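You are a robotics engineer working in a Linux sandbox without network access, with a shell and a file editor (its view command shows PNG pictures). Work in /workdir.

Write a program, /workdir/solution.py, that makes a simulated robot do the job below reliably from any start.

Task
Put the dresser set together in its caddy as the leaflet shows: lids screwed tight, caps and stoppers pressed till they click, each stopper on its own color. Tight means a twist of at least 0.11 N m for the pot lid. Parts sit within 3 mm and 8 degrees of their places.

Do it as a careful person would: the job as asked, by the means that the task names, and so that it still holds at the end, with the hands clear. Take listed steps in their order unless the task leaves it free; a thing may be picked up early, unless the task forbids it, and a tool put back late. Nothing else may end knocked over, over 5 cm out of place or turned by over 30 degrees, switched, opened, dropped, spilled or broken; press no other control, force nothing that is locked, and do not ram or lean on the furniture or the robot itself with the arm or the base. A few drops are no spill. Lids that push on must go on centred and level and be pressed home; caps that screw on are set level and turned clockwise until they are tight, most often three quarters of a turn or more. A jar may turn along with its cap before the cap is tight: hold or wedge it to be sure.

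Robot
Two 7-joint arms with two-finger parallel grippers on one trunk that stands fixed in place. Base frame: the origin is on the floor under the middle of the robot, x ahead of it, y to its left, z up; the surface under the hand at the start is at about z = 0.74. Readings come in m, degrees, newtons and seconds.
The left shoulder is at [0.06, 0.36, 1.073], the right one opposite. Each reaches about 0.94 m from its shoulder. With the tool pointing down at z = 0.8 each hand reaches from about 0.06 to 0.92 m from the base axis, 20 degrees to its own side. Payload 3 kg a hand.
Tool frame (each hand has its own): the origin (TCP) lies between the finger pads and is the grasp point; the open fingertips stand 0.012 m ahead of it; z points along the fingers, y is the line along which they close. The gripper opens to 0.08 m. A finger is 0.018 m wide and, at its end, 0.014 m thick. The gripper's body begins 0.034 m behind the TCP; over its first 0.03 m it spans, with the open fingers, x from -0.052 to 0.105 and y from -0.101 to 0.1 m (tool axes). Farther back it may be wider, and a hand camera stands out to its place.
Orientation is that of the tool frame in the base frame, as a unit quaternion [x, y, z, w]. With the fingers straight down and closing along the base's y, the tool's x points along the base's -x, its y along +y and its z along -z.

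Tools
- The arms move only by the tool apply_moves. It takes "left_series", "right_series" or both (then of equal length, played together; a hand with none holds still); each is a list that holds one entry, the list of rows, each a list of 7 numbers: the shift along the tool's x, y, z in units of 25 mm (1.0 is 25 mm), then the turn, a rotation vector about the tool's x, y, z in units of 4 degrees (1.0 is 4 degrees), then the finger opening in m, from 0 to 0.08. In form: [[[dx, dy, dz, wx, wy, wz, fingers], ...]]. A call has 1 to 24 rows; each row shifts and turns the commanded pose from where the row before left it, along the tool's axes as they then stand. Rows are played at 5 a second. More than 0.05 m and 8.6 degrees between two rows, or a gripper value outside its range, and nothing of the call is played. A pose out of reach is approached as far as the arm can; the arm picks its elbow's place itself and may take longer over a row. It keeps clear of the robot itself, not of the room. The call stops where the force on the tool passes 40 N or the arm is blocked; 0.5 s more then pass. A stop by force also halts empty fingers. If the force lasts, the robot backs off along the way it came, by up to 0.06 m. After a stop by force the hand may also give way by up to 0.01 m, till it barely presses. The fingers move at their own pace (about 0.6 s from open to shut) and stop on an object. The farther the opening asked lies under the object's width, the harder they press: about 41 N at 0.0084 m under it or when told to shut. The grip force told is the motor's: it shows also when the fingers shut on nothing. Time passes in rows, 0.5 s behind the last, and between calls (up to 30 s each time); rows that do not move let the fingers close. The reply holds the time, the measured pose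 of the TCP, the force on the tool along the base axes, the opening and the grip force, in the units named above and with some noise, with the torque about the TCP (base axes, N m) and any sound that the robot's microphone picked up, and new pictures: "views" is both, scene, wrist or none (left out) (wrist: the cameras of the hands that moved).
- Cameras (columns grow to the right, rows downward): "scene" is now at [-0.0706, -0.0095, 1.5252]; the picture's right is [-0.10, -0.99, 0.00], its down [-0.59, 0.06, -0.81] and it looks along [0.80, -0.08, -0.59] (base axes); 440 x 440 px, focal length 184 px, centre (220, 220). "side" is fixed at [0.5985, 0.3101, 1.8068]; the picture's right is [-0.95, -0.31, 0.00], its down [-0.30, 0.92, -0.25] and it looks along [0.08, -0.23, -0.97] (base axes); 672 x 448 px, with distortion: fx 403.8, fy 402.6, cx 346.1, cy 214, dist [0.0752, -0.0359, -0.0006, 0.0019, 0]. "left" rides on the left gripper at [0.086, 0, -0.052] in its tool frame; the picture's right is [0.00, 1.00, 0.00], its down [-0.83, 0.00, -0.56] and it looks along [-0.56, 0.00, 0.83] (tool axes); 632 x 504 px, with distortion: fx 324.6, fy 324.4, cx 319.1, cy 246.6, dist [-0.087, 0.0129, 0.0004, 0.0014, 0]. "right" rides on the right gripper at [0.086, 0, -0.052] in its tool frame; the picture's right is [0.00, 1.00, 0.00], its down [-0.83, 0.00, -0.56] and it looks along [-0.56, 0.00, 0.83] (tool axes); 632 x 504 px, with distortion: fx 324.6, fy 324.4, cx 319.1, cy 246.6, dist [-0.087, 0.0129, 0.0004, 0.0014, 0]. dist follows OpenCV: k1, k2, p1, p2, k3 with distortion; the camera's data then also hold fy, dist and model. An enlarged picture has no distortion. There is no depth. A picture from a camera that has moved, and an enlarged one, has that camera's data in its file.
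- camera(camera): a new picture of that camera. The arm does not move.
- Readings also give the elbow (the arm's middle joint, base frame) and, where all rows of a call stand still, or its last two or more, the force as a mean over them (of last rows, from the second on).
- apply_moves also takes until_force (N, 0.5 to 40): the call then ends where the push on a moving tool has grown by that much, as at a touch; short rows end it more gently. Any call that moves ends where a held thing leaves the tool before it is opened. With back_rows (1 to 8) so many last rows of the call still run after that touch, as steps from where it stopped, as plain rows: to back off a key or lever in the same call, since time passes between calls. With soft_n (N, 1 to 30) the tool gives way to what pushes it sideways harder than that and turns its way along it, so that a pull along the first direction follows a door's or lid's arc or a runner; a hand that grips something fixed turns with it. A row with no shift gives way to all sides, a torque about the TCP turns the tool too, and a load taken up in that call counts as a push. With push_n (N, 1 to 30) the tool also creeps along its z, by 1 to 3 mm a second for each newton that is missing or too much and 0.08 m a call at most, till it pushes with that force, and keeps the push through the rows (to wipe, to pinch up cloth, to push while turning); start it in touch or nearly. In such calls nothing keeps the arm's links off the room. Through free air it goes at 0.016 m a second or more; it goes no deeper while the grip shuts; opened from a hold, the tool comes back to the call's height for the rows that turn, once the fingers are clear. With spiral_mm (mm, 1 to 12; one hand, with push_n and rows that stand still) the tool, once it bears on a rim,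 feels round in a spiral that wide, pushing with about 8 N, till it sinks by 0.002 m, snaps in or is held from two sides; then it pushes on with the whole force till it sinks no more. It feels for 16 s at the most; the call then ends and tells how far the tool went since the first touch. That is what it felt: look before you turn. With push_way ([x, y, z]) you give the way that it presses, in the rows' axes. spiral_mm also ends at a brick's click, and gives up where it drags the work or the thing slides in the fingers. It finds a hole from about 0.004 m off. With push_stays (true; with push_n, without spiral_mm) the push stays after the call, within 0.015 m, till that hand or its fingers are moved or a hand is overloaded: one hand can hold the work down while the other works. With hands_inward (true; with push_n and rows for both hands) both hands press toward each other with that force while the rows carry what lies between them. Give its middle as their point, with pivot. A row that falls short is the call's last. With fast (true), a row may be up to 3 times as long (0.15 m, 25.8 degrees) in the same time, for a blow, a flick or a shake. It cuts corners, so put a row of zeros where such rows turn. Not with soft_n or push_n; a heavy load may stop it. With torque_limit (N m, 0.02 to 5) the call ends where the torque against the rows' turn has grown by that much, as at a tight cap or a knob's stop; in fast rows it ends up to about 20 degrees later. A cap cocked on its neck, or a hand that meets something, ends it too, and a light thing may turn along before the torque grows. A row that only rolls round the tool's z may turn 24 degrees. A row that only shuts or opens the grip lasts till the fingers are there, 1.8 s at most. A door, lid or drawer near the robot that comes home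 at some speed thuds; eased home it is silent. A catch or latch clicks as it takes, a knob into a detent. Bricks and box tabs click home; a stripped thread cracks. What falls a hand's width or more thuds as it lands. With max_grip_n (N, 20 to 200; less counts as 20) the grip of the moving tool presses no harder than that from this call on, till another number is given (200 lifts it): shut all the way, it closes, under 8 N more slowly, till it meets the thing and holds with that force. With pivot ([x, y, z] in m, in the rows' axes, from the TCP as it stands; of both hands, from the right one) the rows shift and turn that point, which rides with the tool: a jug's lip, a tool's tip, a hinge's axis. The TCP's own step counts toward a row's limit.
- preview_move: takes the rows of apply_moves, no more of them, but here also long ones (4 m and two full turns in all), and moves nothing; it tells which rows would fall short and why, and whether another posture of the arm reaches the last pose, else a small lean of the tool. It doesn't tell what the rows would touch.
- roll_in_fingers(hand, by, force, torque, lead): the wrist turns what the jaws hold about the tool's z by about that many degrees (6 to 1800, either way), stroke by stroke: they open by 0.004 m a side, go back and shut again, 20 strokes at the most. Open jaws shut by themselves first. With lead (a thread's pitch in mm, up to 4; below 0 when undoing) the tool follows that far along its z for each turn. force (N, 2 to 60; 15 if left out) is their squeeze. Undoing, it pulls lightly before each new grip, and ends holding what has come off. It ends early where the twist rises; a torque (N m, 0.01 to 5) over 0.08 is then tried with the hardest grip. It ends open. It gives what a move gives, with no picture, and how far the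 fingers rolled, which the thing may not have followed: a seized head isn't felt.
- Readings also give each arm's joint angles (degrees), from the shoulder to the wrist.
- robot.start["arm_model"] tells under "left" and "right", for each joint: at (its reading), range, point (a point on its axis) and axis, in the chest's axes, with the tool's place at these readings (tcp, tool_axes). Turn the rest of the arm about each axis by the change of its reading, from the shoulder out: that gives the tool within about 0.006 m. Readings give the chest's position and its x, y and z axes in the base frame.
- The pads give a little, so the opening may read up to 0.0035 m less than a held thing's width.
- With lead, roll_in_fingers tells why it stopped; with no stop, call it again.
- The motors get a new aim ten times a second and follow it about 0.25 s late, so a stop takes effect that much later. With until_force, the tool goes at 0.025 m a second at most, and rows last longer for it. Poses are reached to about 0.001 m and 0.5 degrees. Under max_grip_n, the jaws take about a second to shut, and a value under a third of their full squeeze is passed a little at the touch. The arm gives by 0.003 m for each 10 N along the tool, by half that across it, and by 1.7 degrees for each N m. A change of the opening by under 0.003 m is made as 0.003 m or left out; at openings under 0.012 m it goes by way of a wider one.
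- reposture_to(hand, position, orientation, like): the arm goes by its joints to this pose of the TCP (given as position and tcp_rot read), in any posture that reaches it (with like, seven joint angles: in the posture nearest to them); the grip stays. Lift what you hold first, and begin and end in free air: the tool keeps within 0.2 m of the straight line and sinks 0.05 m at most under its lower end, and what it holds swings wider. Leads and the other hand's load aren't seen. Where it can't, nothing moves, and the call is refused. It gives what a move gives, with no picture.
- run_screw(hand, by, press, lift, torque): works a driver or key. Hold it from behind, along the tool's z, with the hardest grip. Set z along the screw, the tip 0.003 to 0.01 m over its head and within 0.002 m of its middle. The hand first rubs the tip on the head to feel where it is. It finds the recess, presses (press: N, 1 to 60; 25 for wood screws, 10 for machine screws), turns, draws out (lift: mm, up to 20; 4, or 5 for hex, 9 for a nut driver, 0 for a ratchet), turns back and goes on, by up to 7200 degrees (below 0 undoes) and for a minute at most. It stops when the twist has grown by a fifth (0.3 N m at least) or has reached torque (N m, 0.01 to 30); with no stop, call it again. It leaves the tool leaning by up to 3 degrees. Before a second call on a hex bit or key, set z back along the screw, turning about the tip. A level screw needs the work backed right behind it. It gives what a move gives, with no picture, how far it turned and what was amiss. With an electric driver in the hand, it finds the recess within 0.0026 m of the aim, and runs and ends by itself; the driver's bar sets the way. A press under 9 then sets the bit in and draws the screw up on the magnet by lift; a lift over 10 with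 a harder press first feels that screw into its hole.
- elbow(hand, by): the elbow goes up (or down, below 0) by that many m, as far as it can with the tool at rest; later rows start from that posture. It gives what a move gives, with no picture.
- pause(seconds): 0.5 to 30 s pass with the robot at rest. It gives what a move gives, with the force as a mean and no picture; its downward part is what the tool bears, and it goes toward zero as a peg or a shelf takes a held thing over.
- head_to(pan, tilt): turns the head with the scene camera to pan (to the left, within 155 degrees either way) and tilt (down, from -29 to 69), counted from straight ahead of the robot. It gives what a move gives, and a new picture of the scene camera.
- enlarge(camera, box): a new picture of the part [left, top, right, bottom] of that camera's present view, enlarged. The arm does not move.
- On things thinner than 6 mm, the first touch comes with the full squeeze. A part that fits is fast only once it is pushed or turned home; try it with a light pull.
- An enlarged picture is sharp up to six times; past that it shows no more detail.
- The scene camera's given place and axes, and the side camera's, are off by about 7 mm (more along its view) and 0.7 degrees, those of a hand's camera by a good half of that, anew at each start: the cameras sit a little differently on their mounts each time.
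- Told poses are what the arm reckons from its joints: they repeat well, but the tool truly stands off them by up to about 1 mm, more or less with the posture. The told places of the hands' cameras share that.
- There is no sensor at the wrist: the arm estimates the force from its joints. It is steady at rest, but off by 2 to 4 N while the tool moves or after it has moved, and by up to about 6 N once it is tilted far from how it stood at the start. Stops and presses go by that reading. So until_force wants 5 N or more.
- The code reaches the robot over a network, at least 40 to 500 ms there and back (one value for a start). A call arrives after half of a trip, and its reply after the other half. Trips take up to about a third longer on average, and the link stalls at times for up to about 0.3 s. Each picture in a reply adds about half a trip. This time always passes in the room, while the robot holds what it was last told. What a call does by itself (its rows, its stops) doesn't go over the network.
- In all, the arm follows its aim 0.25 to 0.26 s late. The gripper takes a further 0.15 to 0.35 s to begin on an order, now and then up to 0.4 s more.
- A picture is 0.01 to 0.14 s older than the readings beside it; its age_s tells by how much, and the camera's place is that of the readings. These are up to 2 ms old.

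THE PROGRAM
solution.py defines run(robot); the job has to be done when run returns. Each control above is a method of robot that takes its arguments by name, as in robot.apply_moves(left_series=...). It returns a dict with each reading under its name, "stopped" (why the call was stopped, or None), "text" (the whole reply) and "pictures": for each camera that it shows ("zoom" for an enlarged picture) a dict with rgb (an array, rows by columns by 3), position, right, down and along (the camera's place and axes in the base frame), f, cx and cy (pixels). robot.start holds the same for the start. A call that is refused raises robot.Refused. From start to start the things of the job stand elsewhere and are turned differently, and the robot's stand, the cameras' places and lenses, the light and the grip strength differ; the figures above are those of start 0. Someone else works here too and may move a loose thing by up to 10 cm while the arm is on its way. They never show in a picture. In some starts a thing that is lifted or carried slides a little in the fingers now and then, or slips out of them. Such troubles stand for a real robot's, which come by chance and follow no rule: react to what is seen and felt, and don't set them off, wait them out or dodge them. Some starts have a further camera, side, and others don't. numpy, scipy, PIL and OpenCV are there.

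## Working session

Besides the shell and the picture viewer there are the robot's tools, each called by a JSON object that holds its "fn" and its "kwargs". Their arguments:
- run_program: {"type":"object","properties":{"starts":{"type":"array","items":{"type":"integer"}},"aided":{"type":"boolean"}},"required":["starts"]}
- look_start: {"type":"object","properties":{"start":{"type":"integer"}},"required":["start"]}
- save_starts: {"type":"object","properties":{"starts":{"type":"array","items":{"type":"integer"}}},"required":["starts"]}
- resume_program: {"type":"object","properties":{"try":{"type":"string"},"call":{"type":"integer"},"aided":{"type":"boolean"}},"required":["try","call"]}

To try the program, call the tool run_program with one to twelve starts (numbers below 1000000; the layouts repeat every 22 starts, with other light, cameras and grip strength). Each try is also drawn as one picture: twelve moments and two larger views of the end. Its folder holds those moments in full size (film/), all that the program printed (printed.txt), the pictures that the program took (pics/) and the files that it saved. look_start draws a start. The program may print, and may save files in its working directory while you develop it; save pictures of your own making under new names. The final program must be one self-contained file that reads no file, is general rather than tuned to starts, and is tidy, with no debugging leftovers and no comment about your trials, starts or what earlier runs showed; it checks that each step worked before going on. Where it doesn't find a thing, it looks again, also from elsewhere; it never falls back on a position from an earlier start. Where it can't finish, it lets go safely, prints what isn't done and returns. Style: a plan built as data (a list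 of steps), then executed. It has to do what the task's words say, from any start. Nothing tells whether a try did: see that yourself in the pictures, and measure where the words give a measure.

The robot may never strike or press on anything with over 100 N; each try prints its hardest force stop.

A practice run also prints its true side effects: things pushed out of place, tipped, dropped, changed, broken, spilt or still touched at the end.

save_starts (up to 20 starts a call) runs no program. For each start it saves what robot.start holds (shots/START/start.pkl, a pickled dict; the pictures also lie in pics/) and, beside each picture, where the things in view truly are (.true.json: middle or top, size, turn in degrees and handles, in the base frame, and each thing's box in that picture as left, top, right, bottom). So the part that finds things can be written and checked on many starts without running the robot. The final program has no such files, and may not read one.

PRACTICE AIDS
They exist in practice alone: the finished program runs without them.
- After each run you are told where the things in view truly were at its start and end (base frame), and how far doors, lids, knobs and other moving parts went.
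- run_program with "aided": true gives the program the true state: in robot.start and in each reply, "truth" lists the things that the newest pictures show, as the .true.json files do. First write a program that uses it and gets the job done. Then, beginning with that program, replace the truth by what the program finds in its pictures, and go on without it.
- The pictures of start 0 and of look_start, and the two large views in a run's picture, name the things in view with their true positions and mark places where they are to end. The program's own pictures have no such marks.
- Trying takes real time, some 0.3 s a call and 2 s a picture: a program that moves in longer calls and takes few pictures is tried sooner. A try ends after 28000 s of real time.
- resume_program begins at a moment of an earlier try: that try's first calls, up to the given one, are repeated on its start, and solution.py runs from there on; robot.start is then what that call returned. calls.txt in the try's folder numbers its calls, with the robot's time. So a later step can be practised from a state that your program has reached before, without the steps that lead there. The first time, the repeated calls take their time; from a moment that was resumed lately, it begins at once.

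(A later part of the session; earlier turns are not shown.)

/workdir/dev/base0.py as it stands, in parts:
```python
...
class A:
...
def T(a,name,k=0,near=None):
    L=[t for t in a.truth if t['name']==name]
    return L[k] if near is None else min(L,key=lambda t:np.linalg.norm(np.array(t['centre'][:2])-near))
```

View /workdir/view/a.png

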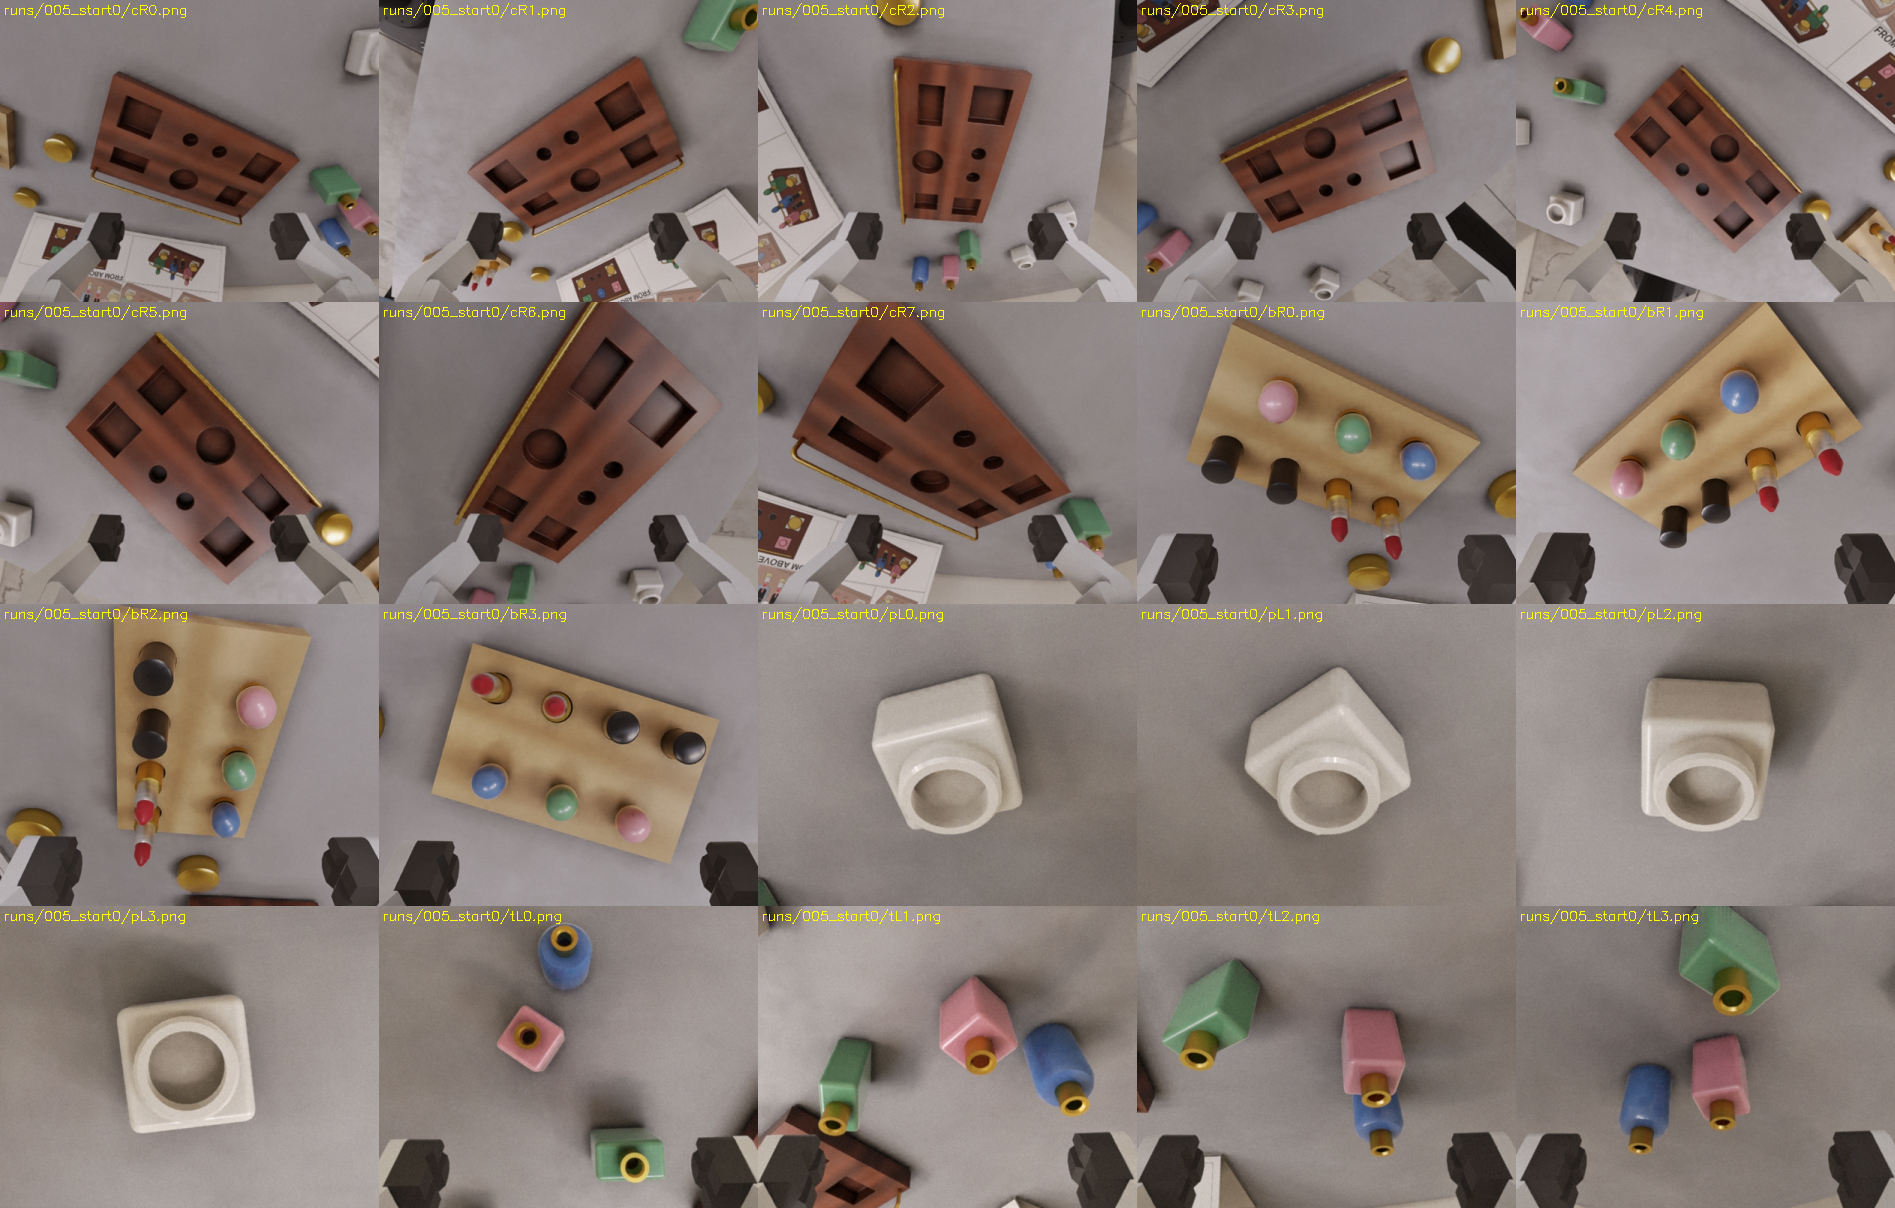

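```bash
cd /workdir; python3 - <<'E'
import pickle,glob,numpy as np
from scipy.spatial.transform import Rotation as Rot
np.set_printoptions(suppress=True,precision=2,linewidth=200)
for f in sorted(glob.glob('runs/005_start0/c[RL]*.pkl'))+sorted(glob.glob('runs/005_start0/[tp]L*.pkl')):
    p,r,h,t=pickle.load(open(f,'rb'))
    R=Rot.from_quat(r[h+'_tcp_rot']).as_matrix()
    print(f[-7:],R.T@(p['position']-np.array(r[h+'_position']))*1000,R.T@p['along']*1000,r[h+'_joint angles'])
for s in range(12):
    st=pickle.load(open(f'shots/{s}/start.pkl','rb'))
    o=[]
    for h in ('left','right'):
        p=st['pictures'][h];R=Rot.from_quat(st[h+'_tcp_rot']).as_matrix()
        o+=list(R.T@(p['position']-np.array(st[h+'_position']))*1000)
    print(s,np.array(o))
E
cat runs/005_start0/calls.txt | sed -n 72,84p
```

```text
cL0.pkl [ 86.7    1.57 -52.33] [-563.46    0.87  826.17] [24.5, 36.3, 6.6, 87.8, -4.6, 56.2, 32.5]
cL1.pkl [ 85.21   1.02 -52.37] [-562.58    0.71  826.78] [31.2, 54.4, -1.4, 56.1, 6.6, 69.6, 88.2]
cL2.pkl [ 87.8   -0.27 -52.04] [-562.66    1.88  826.63] [8.9, 40.2, 16.9, 82.7, -12.6, 58.8, -41.5]
cL3.pkl [ 87.29  -1.05 -52.17] [-562.52   -0.16  826.83] [17.1, 55.0, 18.2, 57.0, -31.7, 69.0, -91.2]
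cL4.pkl [ 86.06  -1.3  -52.93] [-561.37    0.19  827.6 ] [-0.1, 40.2, 31.4, 91.6, -45.1, 27.9, -144.2]
cL5.pkl [ 87.83  -0.34 -52.16] [-561.79    0.51  827.28] [20.0, 61.0, 14.2, 53.4, -23.0, 71.0, -64.2]
cL6.pkl [ 87.43   1.58 -52.42] [-562.79    0.81  826.7 ] [22.9, 42.0, 5.0, 92.3, -7.5, 36.2, 11.9]
cR0.pkl [ 86.   -0.1 -50.9] [-562.7    1.5  826.6] [24.7, 38.1, 8.2, 84.7, -6.0, 57.6, 34.4]
cR1.pkl [ 86.1    0.32 -51.18] [-562.28    0.78  826.88] [31.5, 57.8, 0.2, 50.1, 5.2, 71.9, 90.2]
cR2.pkl [ 86.38  -0.26 -51.18] [-563.38    0.99  826.25] [9.8, 41.9, 18.0, 80.0, -13.6, 60.1, -39.7]
cR3.pkl [ 86.43  -0.56 -51.28] [-562.63    0.61  826.74] [19.2, 58.3, 18.6, 50.7, -32.1, 72.0, -91.1]
cR4.pkl [ 86.53   0.07 -51.15] [-561.33   -0.92  827.62] [2.0, 41.6, 31.4, 88.9, -45.7, 29.5, -143.0]
cR5.pkl [ 86.53   0.33 -50.92] [-561.28   -0.79  827.65] [5.4, 46.4, 25.2, 90.9, -52.1, 21.9, -136.1]
cR6.pkl [ 86.29  -0.51 -51.59] [-561.87    0.1   827.26] [22.4, 64.2, 13.4, 47.1, -22.3, 73.7, -64.0]
cR7.pkl [ 86.09  -0.29 -51.24] [-562.22    0.75  826.94] [23.2, 43.2, 6.4, 89.8, -9.0, 37.6, 14.3]
pL0.pkl [ 86.8    1.32 -52.38] [-561.75    0.83  827.33] [2.3, 24.8, -0.6, 117.6, 0.8, 37.5, 1.1]
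pL1.pkl [ 85.37   0.91 -52.23] [-563.37   -1.14  826.17] [16.6, 29.3, -12.2, 110.9, 9.3, 41.1, 68.8]
pL2.pkl [ 87.79   0.07 -52.52] [-561.27    2.34  827.65] [-12.8, 29.0, 11.7, 111.4, -8.7, 40.8, -65.9]
pL3.pkl [ 86.54  -1.61 -52.22] [-563.07   -0.86  826.42] [-5.2, 25.3, 0.4, 123.7, -70.4, 2.9, -105.2]
tL0.pkl [ 86.86  -1.81 -52.34] [-560.99    0.89  827.9 ] [-3.2, 36.3, 7.2, 97.4, -60.2, 13.3, -113.5]
tL1.pkl [ 87.96   0.28 -52.26] [-562.75    3.18  826.62] [-5.7, 54.6, 11.4, 58.9, -10.0, 67.4, -65.2]
tL2.pkl [ 87.01   1.61 -52.44] [-561.55   -0.12  827.45] [-1.9, 36.7, 5.5, 94.6, -0.1, 39.1, -17.8]
tL3.pkl [ 85.21   1.34 -52.28] [-561.68    1.05  827.31] [22.3, 46.7, -14.1, 77.2, 1.6, 52.4, 61.9]
0 [ 86.5    1.57 -52.3   86.2    0.1  -51.5 ]
1 [ 87.     0.7  -52.2   86.2   -0.03 -51.7 ]
2 [ 88.3    1.38 -50.7   86.1    0.   -51.3 ]
3 [ 87.6    0.3  -52.4   86.5    0.37 -51.  ]
4 [ 85.6   -1.6  -52.3   86.4   -0.04 -51.67]
5 [ 87.2   -0.3  -52.4   86.5    0.47 -51.4 ]
6 [ 87.5   0.5 -52.1  86.6   0.  -51.4]
7 [ 85.2   -0.88 -52.43  86.5   -0.4  -51.2 ]
8 [ 85.3   -0.9  -52.2   86.6    0.07 -51.4 ]
9 [ 87.6    0.68 -52.3   86.     0.   -51.5 ]
10 [ 86.7    0.27 -50.6   86.4    0.37 -51.3 ]
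11 [ 86.7    0.4  -50.9   86.5    0.27 -51.  ]
72 127.1 s apply_moves
73 127.3 s enlarge
74 127.5 s enlarge
75 129.6 s apply_moves
76 129.7 s enlarge
77 134.1 s apply_moves
78 136.9 s apply_moves
79 139.6 s apply_moves
80 141.2 s apply_moves
81 142.6 s apply_moves
82 142.8 s enlarge
83 145.1 s apply_moves
84 147.7 s apply_moves
```

```bash
cd /workdir; cat > dev/m.py <<'E'
import pickle,numpy as np,cv2
np.set_printoptions(suppress=True,precision=2,linewidth=200)
def load(f):
    p,r,h,t=pickle.load(open(f,'rb')); return p
def rectify(p,origin,ex,ey,xr,yr,s=4):
    X,Y=np.meshgrid(np.arange(xr[0],xr[1],1/s),np.arange(yr[1],yr[0],-1/s))
    P=np.array(origin)+X[...,None]*1e-3*np.array(ex)+Y[...,None]*1e-3*np.array(ey)-p['position']
    d=P@p['along'];x=P@p['right']/d;y=P@p['down']/d
    if 'dist' in p:
        k1,k2,p1,p2,_=p['dist'];r2=x*x+y*y;g=1+k1*r2+k2*r2*r2
        x,y=x*g+2*p1*x*y+p2*(r2+2*x*x),y*g+p1*(r2+2*y*y)+2*p2*x*y
    im=cv2.remap(p['rgb'][:,:,::-1].copy(),(p['cx']+p['f']*x-.5).astype('f4'),(p['cy']+p.get('fy',p['f'])*y-.5).astype('f4'),cv2.INTER_CUBIC)
    return im
def grid(im,xr,yr,s,step):
    for x in range(int(np.ceil(xr[0]/step))*step,xr[1],step):
        u=int((x-xr[0])*s); im[:,u]=(im[:,u]*0.6+np.array([100,100,0])).astype('u1'); cv2.putText(im,str(x),(u+1,10),0,0.35,(0,0,255),1)
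    for y in range(int(np.ceil(yr[0]/step))*step+step,yr[1],step):
        v=int((yr[1]-y)*s); im[v]=(im[v]*0.6+np.array([100,100,0])).astype('u1'); cv2.putText(im,str(y),(1,v-1),0,0.35,(0,0,255),1)
    return im
if __name__=='__main__':
    a=np.radians(-116);ex=[np.cos(a),np.sin(a),0];ey=[-np.sin(a),np.cos(a),0]
    im=rectify(load('runs/005_start0/cR5.pkl'),[.76,.01,.76],ex,ey,(-150,150),(-90,90),4)
    cv2.imwrite('view/a.png',grid(im,(-150,150),(-90,90),4,10))
    ims=[]
    for n in ['stop','cap','lip','lid']:
        p,r,h,t=pickle.load(open(f'runs/005_start0/{n}_side.pkl','rb'))
        xr=(-16,16) if n!='lid' else (-26,26)
        im=rectify(p,np.array(r['right_position']),[1,0,0],[0,0,1],xr,(-45,38),12)
        ims.append(grid(im,xr,(-45,38),12,4))
    cv2.imwrite('view/b.png',np.hstack(ims))
E
python3 dev/m.py
```

```text
(no output)
```

View /workdir/view/a.png

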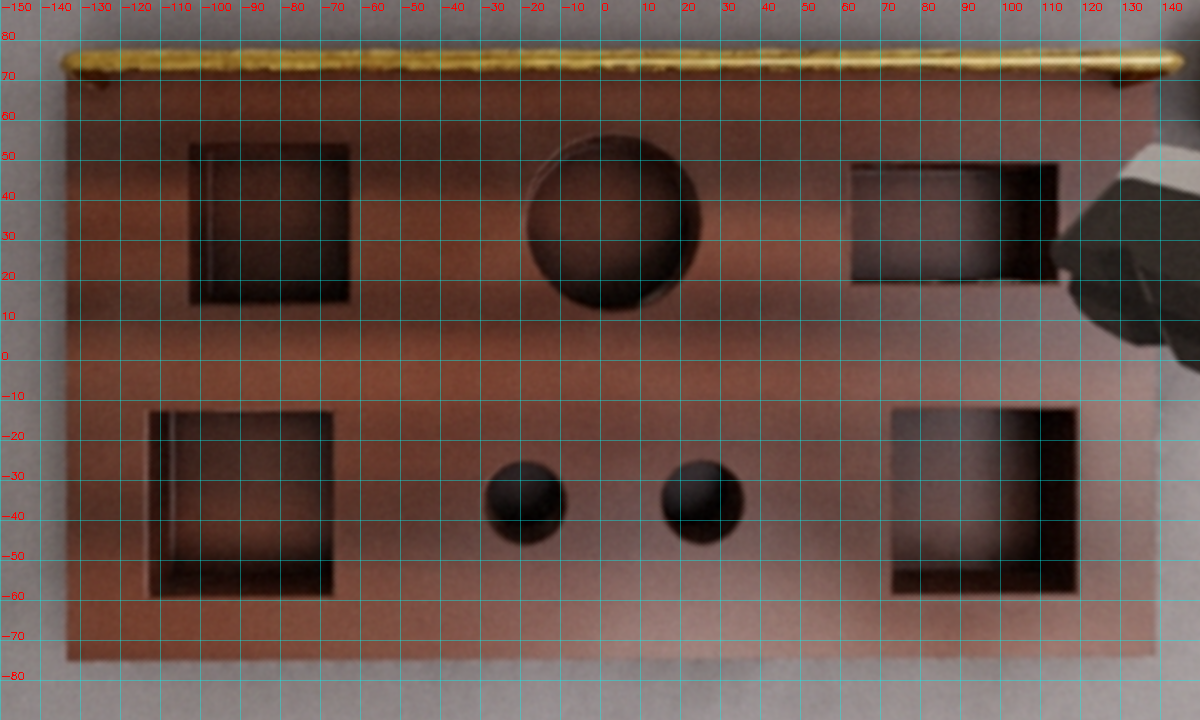

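View /workdir/view/b.png

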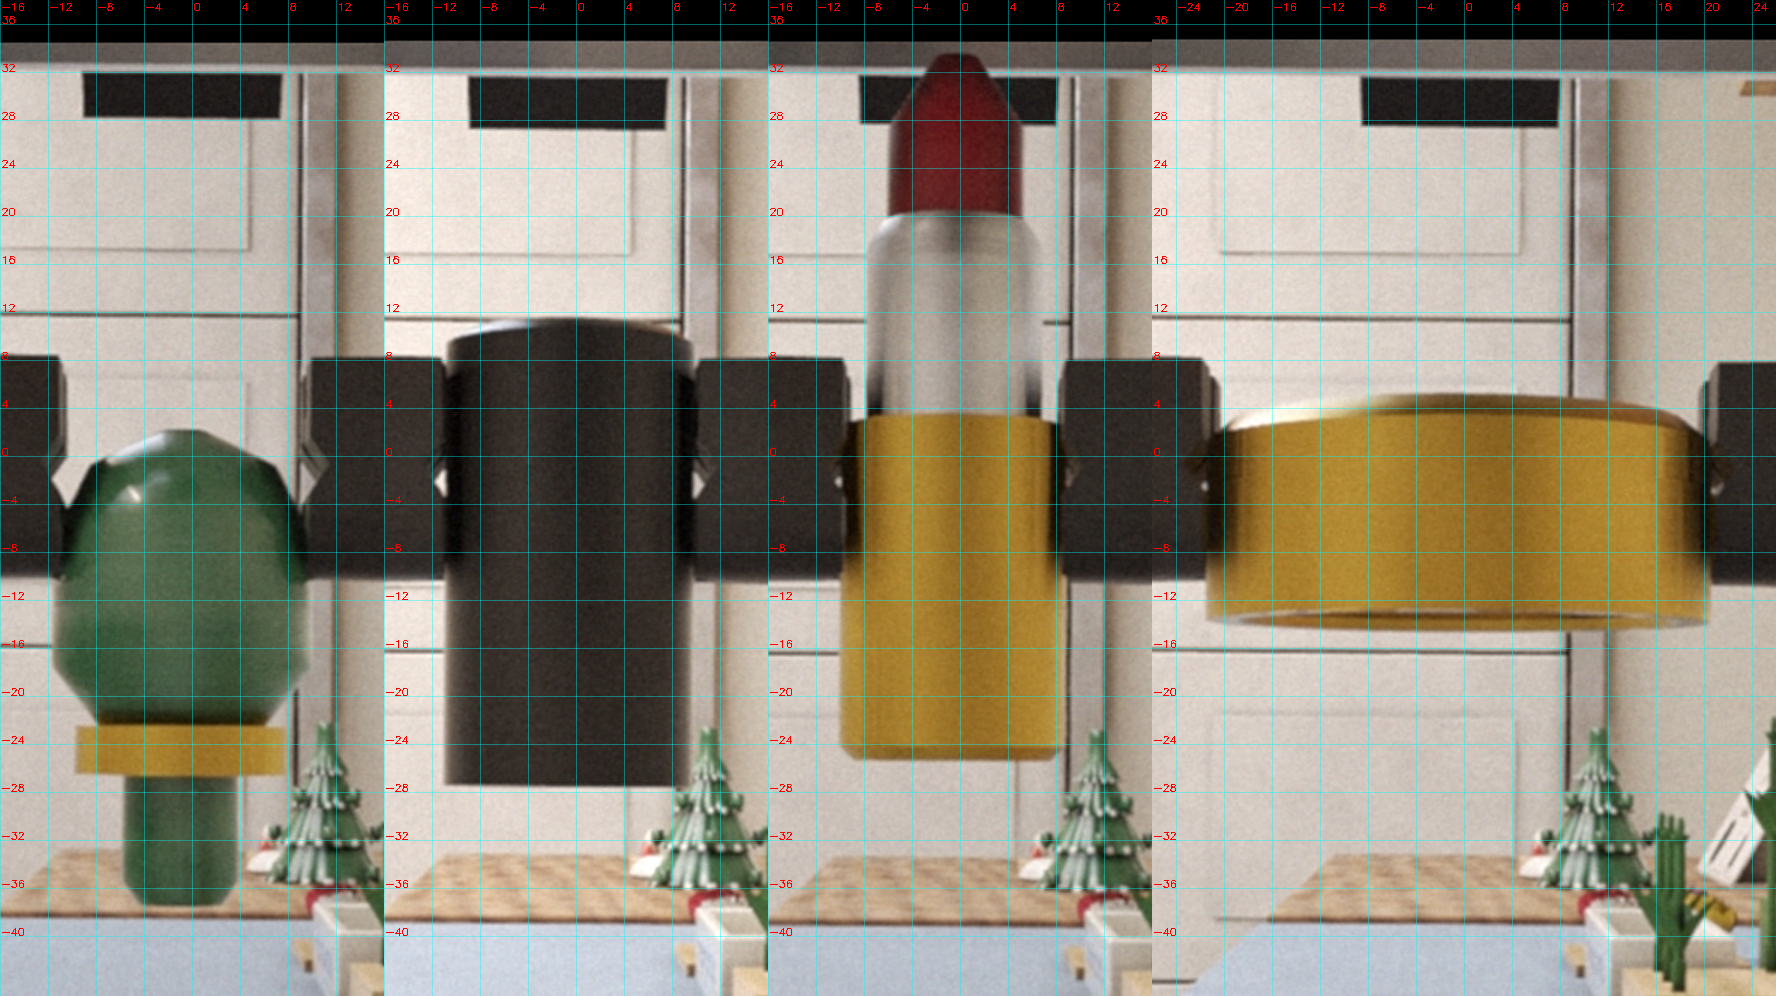

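```bash
cd /workdir; mkdir -p src; cat > src/10_maths.py <<'E'
# ----------------------------------------------------------------- geometry

MM = 0.001
UP = np.array([0.0, 0.0, 1.0])


def unit(v):
    return v / np.maximum(np.linalg.norm(v, axis=-1, keepdims=True), 1e-12)


def frame(position=(0, 0, 0), rotation=None):
    """A 4 x 4 pose."""
    pose = np.eye(4)
    pose[:3, 3] = position
    if rotation is not None:
        pose[:3, :3] = rotation
    return pose


def turn(axis, degrees):
    return Rotation.from_euler(axis, degrees, degrees=True).as_matrix()


def upright(x, y, z, yaw=0.0):
    return frame((x, y, z), turn("z", yaw))


def inverse(pose):
    back = pose[:3, :3].T
    return frame(-back @ pose[:3, 3], back)


def carry(pose, points):
    return np.asarray(points) @ pose[:3, :3].T + pose[:3, 3]


def shifted(pose, by):
    return frame(pose[:3, 3] + by, pose[:3, :3])


def raised(pose, by):
    return shifted(pose, UP * by)


def nudged(pose, step, pivot):
    """The pose shifted by step[:3] and turned by the rotation vector step[3:] about pivot."""
    rot = Rotation.from_rotvec(step[3:]).as_matrix()
    return frame(pivot + step[:3] + rot @ (pose[:3, 3] - pivot), rot @ pose[:3, :3])


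def rotation_between(a, b):
    """Rotation vector (base axes, radians) that turns pose a into pose b."""
    return Rotation.from_matrix(b[:3, :3] @ a[:3, :3].T).as_rotvec()


def angle_between(a, b):
    return math.degrees(np.linalg.norm(rotation_between(a, b)))


def gap_between(a, b):
    return float(np.linalg.norm(a[:3, 3] - b[:3, 3]))


def offset_between(a, b):
    """Horizontal distance."""
    return float(np.linalg.norm(a[:2, 3] - b[:2, 3]))


def blend(a, b, share):
    rot = Rotation.from_rotvec(share * rotation_between(a, b)).as_matrix()
    return frame(a[:3, 3] + share * (b[:3, 3] - a[:3, 3]), rot @ a[:3, :3])


def yaw_of(pose):
    return math.degrees(math.atan2(pose[1, 0], pose[0, 0]))


def lean_of(pose):
    return math.degrees(math.acos(np.clip(pose[2, 2], -1, 1)))


def wrap(degrees, period=360.0):
    return (degrees + period / 2) % period - period / 2
E
cat > src/20_shapes.py <<'E'
# ------------------------------------------------------------------- shapes
# Sizes are given in mm, in the thing's own frame: origin under its middle, z up.
# Each solid tells its outline as seen from an eye (points and tangents) and
# the distance of points from its surface (negative inside).


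def spaced(length, spacing):
    count = max(2, int(round(length / spacing)))
    return (np.arange(count) + 0.5) / count


def circle(radius, z, spacing, centre=(0.0, 0.0)):
    angle = 2 * np.pi * spaced(max(2 * np.pi * radius, 12 * spacing), spacing)
    out = np.stack([np.cos(angle), np.sin(angle), 0 * angle], 1)
    return out * radius + [centre[0], centre[1], z], np.cross(UP, out)


def line(a, b, spacing):
    a, b = np.asarray(a, float), np.asarray(b, float)
    points = a + spaced(np.linalg.norm(b - a), spacing)[:, None] * (b - a)
    return points, np.tile(unit(b - a), (len(points), 1))


class Turned:
    """A solid of revolution. profile: (radius, z) from bottom to top; rings: its visible circles."""

    def __init__(self, profile, rings=()):
        self.profile = np.array(profile, float) * MM
        self.rings = np.array(rings, float).reshape(-1, 2) * MM
        (_, low), (_, high) = self.profile[0], self.profile[-1]
        self.loop = np.vstack([[0, low], self.profile, [0, high]])
        wide = self.profile[:, 0].max()
        self.low, self.high = np.array([-wide, -wide, low]), np.array([wide, wide, high])

    def outline(self, eye, spacing):
        pieces = [circle(r, z, spacing) for r, z in self.rings]
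        steps = np.diff(self.loop, axis=0)
        normals = unit(np.stack([steps[:, 1], -steps[:, 0]], 1))
        away, bearing = math.hypot(eye[0], eye[1]), math.atan2(eye[1], eye[0])
        for k, (r, z) in enumerate(self.profile):
            if len(self.rings) and np.abs(self.rings - (r, z)).sum(1).min() < 1e-6:
                continue
            points, tangents = circle(r, z, spacing)
            out, view = unit(points * [1, 1, 0]), eye - points
            faces = [nr * np.sum(out * view, 1) + nz * view[:, 2] for nr, nz in normals[k:k + 2]]
            edge = faces[0] * faces[1] < 0
            pieces.append((points[edge], tangents[edge]))
        for (r0, z0), (r1, z1), (nr, nz) in zip(self.profile, self.profile[1:], normals[1:]):
            cosine = (r0 - nz * (eye[2] - z0) / max(nr, 1e-6)) / max(away, 1e-6)
            if nr > 0.05 and abs(cosine) < 1 and z1 - z0 > 1.5 * MM:
                for angle in (bearing + math.acos(cosine), bearing - math.acos(cosine)):
                    c, s = math.cos(angle), math.sin(angle)
                    pieces.append(line((r0 * c, r0 * s, z0), (r1 * c, r1 * s, z1), spacing))
        return pieces

    def distance(self, points):
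        flat = np.stack([np.hypot(points[..., 0], points[..., 1]), points[..., 2]], -1)
        nearest = np.full(flat.shape[:-1], np.inf)
        for a, b in zip(self.loop, self.loop[1:]):
            share = np.clip((flat - a) @ (b - a) / max((b - a) @ (b - a), 1e-18), 0, 1)
            nearest = np.minimum(nearest, np.linalg.norm(flat - a - share[..., None] * (b - a), axis=-1))
        wall = np.interp(flat[..., 1], self.profile[:, 1], self.profile[:, 0], left=-1, right=-1)
        return np.where(flat[..., 0] < wall, -nearest, nearest)

    def skin(self, spacing):
        loop = np.vstack([line((*a, 0), (*b, 0), spacing)[0][:, :2] for a, b in zip(self.loop, self.loop[1:])])
        return np.vstack([circle(r, z, spacing)[0] for r, z in np.vstack([loop, self.profile])])


class Block:
    """A box between two corners, its edges rounded; holes: (x, y, width, depth) or (x, y, diameter) in its top."""

    def __init__(self, low, high, rounding=0.0, holes=(), drawn=True):
        self.low, self.high = np.array(low, float) * MM, np.array(high, float) * MM
        self.middle, self.rounding = (self.low + self.high) / 2, rounding * MM
        self.core = (self.high - self.low) / 2 - self.rounding
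        self.holes, self.drawn = [np.array(hole, float) * MM for hole in holes], drawn

    def outline(self, eye, spacing):
        pieces, axes = [], np.eye(3)
        for k, si, sj in itertools.product(range(3), (-1, 1), (-1, 1)) if self.drawn else ():
            ni, nj = si * axes[(k + 1) % 3], sj * axes[(k + 2) % 3]
            mid = self.middle + (ni + nj) * self.core
            view = (eye - mid) * (1 - axes[k])
            sees = (view @ ni > self.rounding, view @ nj > self.rounding)
            if sees[0] != sees[1] or (all(sees) and not self.rounding):
                side = unit(np.cross(axes[k], view))
                mid = mid + self.rounding * side * np.sign(side @ (ni + nj))
                pieces.append(line(mid - axes[k] * self.core, mid + axes[k] * self.core, spacing))
        for x, y, *size in self.holes:
            if len(size) == 1:
                pieces.append(circle(size[0] / 2, self.high[2], spacing / 2, (x, y)))
                continue
            corners = [(x + i * size[0] / 2, y + j * size[1] / 2, self.high[2])
                       for i, j in ((-1, -1), (1, -1), (1, 1), (-1, 1), (-1, -1))]
            pieces += [line(a, b, spacing / 2) for a, b in zip(corners, corners[1:])]
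        return pieces

    def distance(self, points):
        out = np.abs(points - self.middle) - self.core
        return np.linalg.norm(np.maximum(out, 0), axis=-1) + np.minimum(out.max(-1), 0) - self.rounding

    def skin(self, spacing):
        ticks = [np.linspace(a, b, 2 + int((b - a) / spacing)) for a, b in zip(self.low, self.high)]
        grid = np.stack(np.meshgrid(*ticks, indexing="ij"), -1).reshape(-1, 3)
        return grid[(np.isclose(grid, self.low) | np.isclose(grid, self.high)).any(1)]


class Shape:
    """Solids that make up one thing."""

    def __init__(self, *solids):
        self.solids = solids
        self.low = np.min([s.low for s in solids], 0)
        self.high = np.max([s.high for s in solids], 0)
        self.middle, self.height = (self.low + self.high) / 2, self.high[2]
        self.size = float(np.linalg.norm(self.high - self.low))

    def distance(self, points):
        return np.min([s.distance(points) for s in self.solids], 0)

    @functools.cached_property
    def skin(self):
        return np.vstack([s.skin(max(5 * MM, self.size / 40)) for s in self.solids])

    def hides(self, points, eye, margin):
        """Which points (own frame) this shape, grown by margin, hides from the eye."""
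        hidden, ray = np.zeros(len(points), bool), eye - points
        ray = np.where(np.abs(ray) < 1e-9, 1e-9, ray)
        for solid in self.solids:
            ends = np.stack([(solid.low - margin - points) / ray, (solid.high + margin - points) / ray])
            enter, leave = np.maximum(ends.min(0).max(1), 0), np.minimum(ends.max(0).min(1), 1)
            met = np.flatnonzero((enter < leave) & ~hidden)
            if len(met):
                along = enter[met, None] + (leave - enter)[met, None] * spaced(12, 1)
                probes = points[met, None] + along[..., None] * ray[met, None]
                hidden[met] = (solid.distance(probes) < margin).any(1)
        return hidden

    def outline(self, eye, spacing):
        pieces = [piece for s in self.solids for piece in s.outline(eye, spacing)]
        points, tangents = (np.vstack(part) for part in zip(*pieces))
        shown = ~self.hides(points, eye, -0.08 * MM)
        return points[shown], tangents[shown]
E
cat > dev/geo0.py <<'E'
def shapes(g):
    S={}
    ph=lambda k:g[k]
    S['caddy']=Shape(Block((-g['cw']/2,-g['cd']/2,0),(g['cw']/2,g['cd']/2,g['ch']),0,holes=[(-g['bx'],g['by'],g['pw'],g['pw']),(0,g['by'],g['bd']),(g['bx'],g['by'],g['gw'],g['gd']),(-g['px'],g['py'],g['potw'],g['potw']),(g['px'],g['py'],g['potw'],g['potw']),(-g['lx'],g['ly'],g['ld']),(g['lx'],g['ly'],g['ld'])]),
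       Block((-130,66,43),(130,72,48),2,drawn=False),Block((-130,66,20),(-124,72,48),2,drawn=False),Block((124,66,20),(130,72,48),2,drawn=False))
    S['board']=Shape(Block((-90,-55,0),(90,55,g['boh'])))
    S['pot']=Shape(Block((-g['pot_w']/2,-g['pot_w']/2,0),(g['pot_w']/2,g['pot_w']/2,g['pot_h']),g['pot_r']),Turned([(g['pot_ro'],g['pot_h']),(g['pot_ro'],g['pot_t'])],[(g['pot_ro'],g['pot_t']),(g['pot_ri'],g['pot_t'])]))
    neck=lambda:Turned([(g['n_r'],g['b_h']),(g['n_r'],g['b_t'])],[(g['n_r'],g['b_h']),(g['n_r'],g['b_t'])])
    S['pink']=Shape(Block((-g['pk_w']/2,-g['pk_w']/2,0),(g['pk_w']/2,g['pk_w']/2,g['b_h']),g['b_r']),neck())
    S['green']=Shape(Block((-g['gr_w']/2,-g['gr_d']/2,0),(g['gr_w']/2,g['gr_d']/2,g['b_h']),g['b_r']),neck())
    S['blue']=Shape(Turned([(g['bl_r0'],0),(g['bl_r'],g['bl_z0']),(g['bl_r'],g['bl_z1']),(g['bl_r2'],g['bl_z2']),(g['n_r'],g['b_h'])]),neck())
    S['lid']=Shape(Turned([(g['lid_r'],0),(g['lid_r'],g['lid_h']),(g['lid_r1'],g['lid_z1']),(1,g['lid_t'])],[(g['lid_r'],g['lid_h'])]))
    S['cap']=Shape(Turned([(g['cap_r'],0),(g['cap_r'],g['cap_h']),(1,g['cap_t'])],[(g['cap_r'],g['cap_h'])]))
    S['lipstick']=Shape(Turned([(g['ls_r']-1,0),(g['ls_r'],1),(g['ls_r'],g['ls_h']),(g['ls_r1'],g['ls_h']),(g['ls_r1'],g['ls_z1']),(g['ls_r2'],g['ls_z2']),(g['ls_r3'],g['ls_z2']),(g['ls_r3'],g['ls_z3']),(g['ls_r4'],g['ls_t'])],[(g['ls_r1'],g['ls_h']),(g['ls_r3'],g['ls_z2'])]))
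    S['stopper']=Shape(Turned([(3.6,0),(g['st_p'],2),(g['st_p'],11),(g['st_c'],11),(g['st_c'],g['st_z0']),(g['st_r0'],g['st_z0']),(g['st_r'],g['st_z1']),(g['st_r'],g['st_z2']),(g['st_r3'],g['st_z3']),(g['st_r4'],g['st_t'])]))
    return S
G=dict(cw=270,cd=150,ch=20,bx=85,by=35,pw=40,bd=44,gw=52,gd=30,px=93,py=-35,potw=46,lx=22,ly=-35,ld=21,boh=16,
 pot_w=44,pot_h=30,pot_r=3,pot_ro=18,pot_ri=14,pot_t=40,n_r=9,b_h=55,b_t=71,pk_w=38,gr_w=50,gr_d=28,b_r=3,bl_r0=20,bl_r=21,bl_z0=1.5,bl_z1=48,bl_r2=17,bl_z2=53,
 lid_r=21.5,lid_h=15,lid_r1=17,lid_z1=16.5,lid_t=17,cap_r=10.5,cap_h=36.5,cap_t=38,
 ls_r=9.5,ls_h=28,ls_r1=7.3,ls_z1=42,ls_r2=6.2,ls_z2=45,ls_r3=5.6,ls_z3=53,ls_r4=1.7,ls_t=59,
 st_p=4.8,st_c=9,st_z0=15,st_r0=7,st_r=11,st_z1=20,st_z2=28,st_r3=7.7,st_z3=36.5,st_r4=1.5,st_t=39.7)
E
cat > src/30_vision.py <<'E'
# ------------------------------------------------------------------- vision

CAMERA_PITCH = 34.2
CAMERA_ON_TOOL = frame((0.0863, 0.0, -0.0518), turn("y", -CAMERA_PITCH) @ turn("z", 90))


def finger_shape(opening, with_body=False):
    """The fingers, and on request the rest of the hand, in the tool frame."""
    half, solids = opening / 2 / MM, []
    for side in (-1, 1):
        for inner, outer, wide, back, tip in ((0, 14, 9, -8.5, 11), (7, 20, 10, -18, -8.5), (12, 27, 11, -36, -18)):
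            ends = sorted((side * (half + inner), side * (half + outer)))
            solids.append(Block((-wide, ends[0], back), (wide, ends[1], tip)))
    return Shape(*solids)


class View:
    """One picture with the pose of its camera (x right, y down, z along the view)."""

    def __init__(self, picture, pose, screens=()):
        self.rgb = picture["rgb"]
        self.pose = pose
        self.focal = np.array([picture["f"], picture.get("fy", picture["f"])])
        self.centre = np.array([picture["cx"], picture["cy"]]) - 0.5
        self.dist = np.array(picture.get("dist", np.zeros(5)), float)
        self.screens = list(screens)
        self.size = np.array(self.rgb.shape[1::-1])

    @functools.cached_property
    def tones(self):
        """Smoothed brightness and two colour contrasts."""
        mix = np.array([[0.33, 0.34, 0.33], [1.0, -1.0, 0.0], [0.45, 0.45, -0.9]], np.float32)
        return cv2.GaussianBlur(np.sqrt(self.rgb.astype(np.float32) * 128 + 900) @ mix.T, (0, 0), 0.9)

    def pixels(self, points):
        local = carry(inverse(self.pose), points)
        x, y = np.moveaxis(local[..., :2] / np.maximum(local[..., 2:], 1e-3), -1, 0)
        k1, k2, p1, p2, _ = self.dist
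        r2 = np.minimum(x * x + y * y, 3.0)
        grow = 1 + k1 * r2 + k2 * r2 * r2
        bent = (x * grow + 2 * p1 * x * y + p2 * (r2 + 2 * x * x), y * grow + p1 * (r2 + 2 * y * y) + 2 * p2 * x * y)
        return np.stack(bent, -1) * self.focal + self.centre

    def on_plane(self, pixels, z):
        """Where the rays of these pixels meet the level z."""
        matrix = np.array([[self.focal[0], 0, self.centre[0]], [0, self.focal[1], self.centre[1]], [0, 0, 1]])
        flat = cv2.undistortPoints(np.array(pixels, float).reshape(-1, 1, 2), matrix, self.dist)[:, 0]
        rays = np.c_[flat, np.ones(len(flat))] @ self.pose[:3, :3].T
        return self.pose[:3, 3] + rays * ((z - self.pose[2, 3]) / np.minimum(rays[:, 2:], -1e-3))

    def shows(self, pixels, border=3):
        return ((pixels > border) & (pixels < self.size - 1 - border)).all(-1)

    def scale(self, point):
        """Pixels a metre at this point."""
        return self.focal[0] / max(carry(inverse(self.pose), point)[2], 0.03)

    def sample(self, image, pixels):
        grid = pixels.reshape(len(pixels), -1, 2).astype(np.float32)
        values = cv2.remap(image, grid, None, cv2.INTER_LINEAR, borderMode=cv2.BORDER_REPLICATE)
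        return values.reshape(pixels.shape[:-1] + image.shape[2:])

    def unscreened(self, points, others=()):
        """Which points are in the picture and hidden neither by the fingers nor by others: (shape, pose)."""
        free = self.shows(self.pixels(points))
        for shape, pose in self.screens + list(others):
            back = inverse(pose)
            free[free] = ~shape.hides(carry(back, points[free]), carry(back, self.pose[:3, 3]), 1.0 * MM)
        return free


class Outline:
    """The edges that a shape at a pose should show in a view."""

    def __init__(self, view, shape, pose, others=(), samples=60):
        self.view = view
        scale = view.scale(carry(pose, shape.middle))
        spacing = max(2.0 / scale, shape.size / samples)
        points, tangents = shape.outline(carry(inverse(pose), view.pose[:3, 3]), spacing)
        self.total = len(points)
        free = view.unscreened(carry(pose, points), others)
        self.local = points[free]
        self.points = carry(pose, self.local)
        self.pixels = view.pixels(self.points)
        self.along = unit(view.pixels(self.points + 1e-4 * tangents[free] @ pose[:3, :3].T) - self.pixels)
        self.across = self.along[:, ::-1] * [1, -1]
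        moves = (view.pixels(self.points[:, None] + 1e-5 * np.eye(3)) - self.pixels[:, None]) / 1e-5
        self.gain = np.einsum("nkp,np->nk", moves, self.across)

    def __len__(self):
        return len(self.points)

    def motion(self, pivot):
        """Pixels that each edge moves across itself for a shift and a turn about pivot."""
        return np.hstack([self.gain, np.cross(self.points - pivot, self.gain)])

    def contrast(self, reach):
        """Edge strength across the outline, in half-pixel steps from -reach to reach."""
        steps = np.arange(-2 * reach - 1, 2 * reach + 2) / 2
        spots = (self.pixels[:, None, None] + steps[None, :, None, None] * self.across[:, None, None]
                 + np.array([-1.5, 0, 1.5])[None, None, :, None] * self.along[:, None, None])
        tones = self.view.sample(self.view.tones, spots).mean(2)
        return np.linalg.norm(tones[:, 2:] - tones[:, :-2], axis=-1)

    def matches(self, reach):
        """Offset (pixels) of the likeliest edge from each point, and a weight for it."""
        whole = int(math.ceil(reach)) + 1
        strength = self.contrast(whole)
        before, here, after = strength[:, :-2], strength[:, 1:-1], strength[:, 2:]
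        steps = np.arange(-2 * whole + 1, 2 * whole) / 2
        merit = np.where((here >= before) & (here > after), here, 0) * np.exp(-(steps / reach) ** 2)
        rows, best = np.arange(len(merit)), merit.argmax(1)
        a, b, c = before[rows, best], here[rows, best], after[rows, best]
        offset = steps[best] + 0.25 * np.clip((a - c) / np.minimum(a - 2 * b + c, -1e-6), -2, 2)
        return offset, np.where(merit[rows, best] > 0, np.clip((b - 1.2) / 3.0, 0, 1), 0)
E
cat > dev/lib.py <<'E'
import numpy as np, cv2, math, itertools, functools, pickle, glob, sys, time, os
from scipy.spatial.transform import Rotation
np.set_printoptions(suppress=True,precision=2,linewidth=200)
for f in ['10_maths','20_shapes','30_vision']: exec(open(f'/workdir/src/{f}.py').read())
E
cat > dev/ba.py <<'E'
exec(open('dev/lib.py').read()); exec(open('dev/geo0.py').read())
MODE=sys.argv[1]
def rawview(f):
    p,r,h,t=pickle.load(open(f,'rb'))
    Rm=Rotation.from_matrix(np.c_[p['right'],p['down'],p['along']]).as_matrix()
    told=frame(p['position'],Rm)
    if MODE=='tcp':
        Rt=Rm@CAMERA_ON_TOOL[:3,:3].T
        told=frame(r[h+'_position'],Rt)@CAMERA_ON_TOOL
    v=View(p,told); v.told=told; v.h=h; v.name=f.split('/')[-1][:-4]; v.f0=v.focal.copy(); v.c0=v.centre.copy()
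    v.screens=[(finger_shape(r[h+'_opening']),told@inverse(CAMERA_ON_TOOL))]
    return v
if __name__=='__main__':
  S=shapes(G)
  for h,pat in (('right','cR'),('left','cL')):
    V=[rawview(f) for f in sorted(glob.glob(f'runs/005_start0/{pat}*.pkl'))]
    pose=upright(.76,.01,.74,-116); mount=np.eye(4); fs=0
    for it,reach in enumerate([12,12,8,8,5,4,3,3,2,2,2]):
        J=[];Rr=[];W=[];ID=[]
        for k,v in enumerate(V):
            v.pose=v.told@mount; v.focal=v.f0*(1+fs)
            o=Outline(v,S['caddy'],pose); off,w=o.matches(reach)
            Jo=o.motion(pose[:3,3]); Jc=-o.motion(v.pose[:3,3]); Rm=v.pose[:3,:3]
            Jc=np.hstack([Jc[:,:3]@Rm,Jc[:,3:]@Rm])
            Jf=np.sum((o.pixels-v.centre)*o.across,1)[:,None]
            J.append(np.hstack([Jo,Jc,Jf]));Rr.append(off);W.append(w);ID.append(np.full(len(w),k))
        J=np.vstack(J);Rr=np.concatenate(Rr);W=np.concatenate(W);ID=np.concatenate(ID)
        x=np.zeros(13); pri=np.diag(1/np.array([.01,.01,.01,.01,.01,.1]+[.01]*6+[float(sys.argv[2])])**2)
        for _ in range(5):
            w=W/(1+((Rr-J@x)/(reach/4))**2)
            x=np.linalg.solve(J.T@(J*w[:,None])+pri,J.T@(w*Rr))
        pose=nudged(pose,x[:6],pose[:3,3]); mount=mount@nudged(np.eye(4),x[6:12],np.zeros(3)); fs+=x[12]
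    e=Rr-J@x
    print(h,'pose',pose[:3,3]*1000,np.degrees(Rotation.from_matrix(pose[:3,:3]).as_euler('xyz')),'mount',mount[:3,3]*1000,np.degrees(Rotation.from_matrix(mount[:3,:3]).as_rotvec()),'f',fs)
    print('   med res',np.array([np.median(np.abs(e[(ID==k)&(W>.5)])) for k in range(len(V))]))
    for k,v in enumerate(V):
        m=ID==k; A=J[m,:3];ww=w[m]; print('    ',v.name,np.linalg.solve(A.T@(A*ww[:,None]),A.T@(ww*e[m]))*1000,end='')
    print()
    pickle.dump((mount,pose,fs),open(f'dev/mount_{h}.pkl','wb'))
E
python3 dev/ba.py cam 1e-6;python3 dev/ba.py cam 1e-1; python3 dev/ba.py tcp 1e-1; python3 dev/ba.py tcp 1e-6
```

```text
right pose [759.66  10.79 742.77] [   0.78    0.12 -115.28] mount [-4.79 -3.58 -2.77] [-0.3   0.42 -0.6 ] f -7.4315225352508634e-09
   med res [0.54 0.67 0.48 0.33 0.42 0.45 0.51 0.59]
     cR0 [ 0.12 -0.08 -0.11]     cR1 [ 0.18 -0.01 -0.15]     cR2 [-0.07 -0.12  0.01]     cR3 [-0.02  0.03  0.13]     cR4 [-0.06  0.08 -0.01]     cR5 [0.08 0.04 0.13]     cR6 [-0.03 -0.07  0.11]     cR7 [ 0.12 -0.03 -0.16]
left pose [759.04  13.08 744.06] [   0.43    0.03 -115.33] mount [-0.08 -1.23 -9.01] [0.36 0.2  0.31] f -3.3832697092429703e-09
   med res [0.58 0.74 0.68 0.51 0.58 0.57 0.75]
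     cL0 [ 0.04 -0.    0.06]     cL1 [-0.12 -0.04 -0.14]     cL2 [ 0.05 -0.04 -0.07]     cL3 [ 0.02 -0.06 -0.14]     cL4 [-0.04  0.15 -0.35]     cL5 [-0.03  0.05  0.08]     cL6 [-0.03  0.02  0.06]
right pose [759.66  10.8  742.73] [   0.77    0.12 -115.28] mount [-4.77 -3.63 -2.94] [-0.3   0.41 -0.61] f 0.0009007865714561646
   med res [0.55 0.69 0.48 0.34 0.43 0.45 0.49 0.58]
     cR0 [ 0.13 -0.08 -0.12]     cR1 [ 0.18 -0.01 -0.15]     cR2 [-0.07 -0.12  0.01]     cR3 [-0.03  0.04  0.11]     cR4 [-0.06  0.09 -0.02]     cR5 [0.08 0.04 0.13]     cR6 [-0.03 -0.06  0.1 ]     cR7 [ 0.11 -0.04 -0.15]
left pose [759.01  13.08 744.17] [   0.43    0.03 -115.32] mount [-0.14 -1.12 -8.89] [0.38 0.21 0.3 ] f -0.000973484012612227
   med res [0.58 0.72 0.67 0.51 0.56 0.58 0.75]
     cL0 [ 0.03 -0.    0.07]     cL1 [-0.12 -0.04 -0.14]     cL2 [ 0.05 -0.05 -0.07]     cL3 [ 0.02 -0.06 -0.14]     cL4 [-0.03  0.16 -0.34]     cL5 [-0.04  0.04  0.08]     cL6 [-0.02  0.02  0.05]
right pose [759.31  10.71 742.7 ] [   0.81    0.12 -115.28] mount [-4.5  -4.12 -3.6 ] [-0.34  0.36 -0.62] f 0.005242470501823173
   med res [0.6  0.68 0.47 0.32 0.42 0.45 0.49 0.59]
     cR0 [ 0.14 -0.07 -0.06]     cR1 [ 0.14  0.01 -0.09]     cR2 [-0.02 -0.1   0.02]     cR3 [-0.06 -0.04  0.07]     cR4 [-0.    0.05 -0.04]     cR5 [0.04 0.08 0.27]     cR6 [-0.04 -0.02 -0.04]     cR7 [ 0.07 -0.01 -0.13]
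left pose [759.5   11.63 743.47] [   0.5     0.07 -115.66] mount [ 0.85 -1.81 -9.2 ] [0.25 0.07 0.63] f 0.0014132697509624218
   med res [0.54 0.75 0.69 0.49 0.61 0.62 0.74]
     cL0 [-0.   -0.01  0.04]     cL1 [-0.13 -0.08 -0.11]     cL2 [ 0.14 -0.08 -0.13]     cL3 [ 0.   -0.03 -0.14]     cL4 [-0.1   0.17 -0.43]     cL5 [-0.03  0.06  0.1 ]     cL6 [-0.    0.    0.05]
right pose [759.33  10.71 742.82] [   0.85    0.09 -115.28] mount [-4.64 -3.92 -2.43] [-0.3   0.39 -0.62] f 6.734748322667586e-10
   med res [0.56 0.7  0.47 0.29 0.39 0.47 0.51 0.62]
     cR0 [ 0.09 -0.06 -0.01]     cR1 [ 0.14  0.01 -0.11]     cR2 [-0.02 -0.13  0.05]     cR3 [-0.03 -0.09  0.15]     cR4 [-0.01  0.04  0.04]     cR5 [0.01 0.09 0.22]     cR6 [-0.04 -0.09  0.01]     cR7 [ 0.15  0.06 -0.19]
left pose [759.49  11.62 743.53] [   0.51    0.07 -115.66] mount [ 0.8  -1.71 -8.95] [0.27 0.08 0.62] f -1.8102097347671322e-09
   med res [0.54 0.75 0.7  0.47 0.6  0.62 0.75]
     cL0 [-0.02 -0.01  0.06]     cL1 [-0.13 -0.09 -0.1 ]     cL2 [ 0.14 -0.08 -0.13]     cL3 [ 0.01 -0.02 -0.12]     cL4 [-0.09  0.17 -0.39]     cL5 [-0.04  0.05  0.08]     cL6 [ 0.01 -0.    0.04]
```

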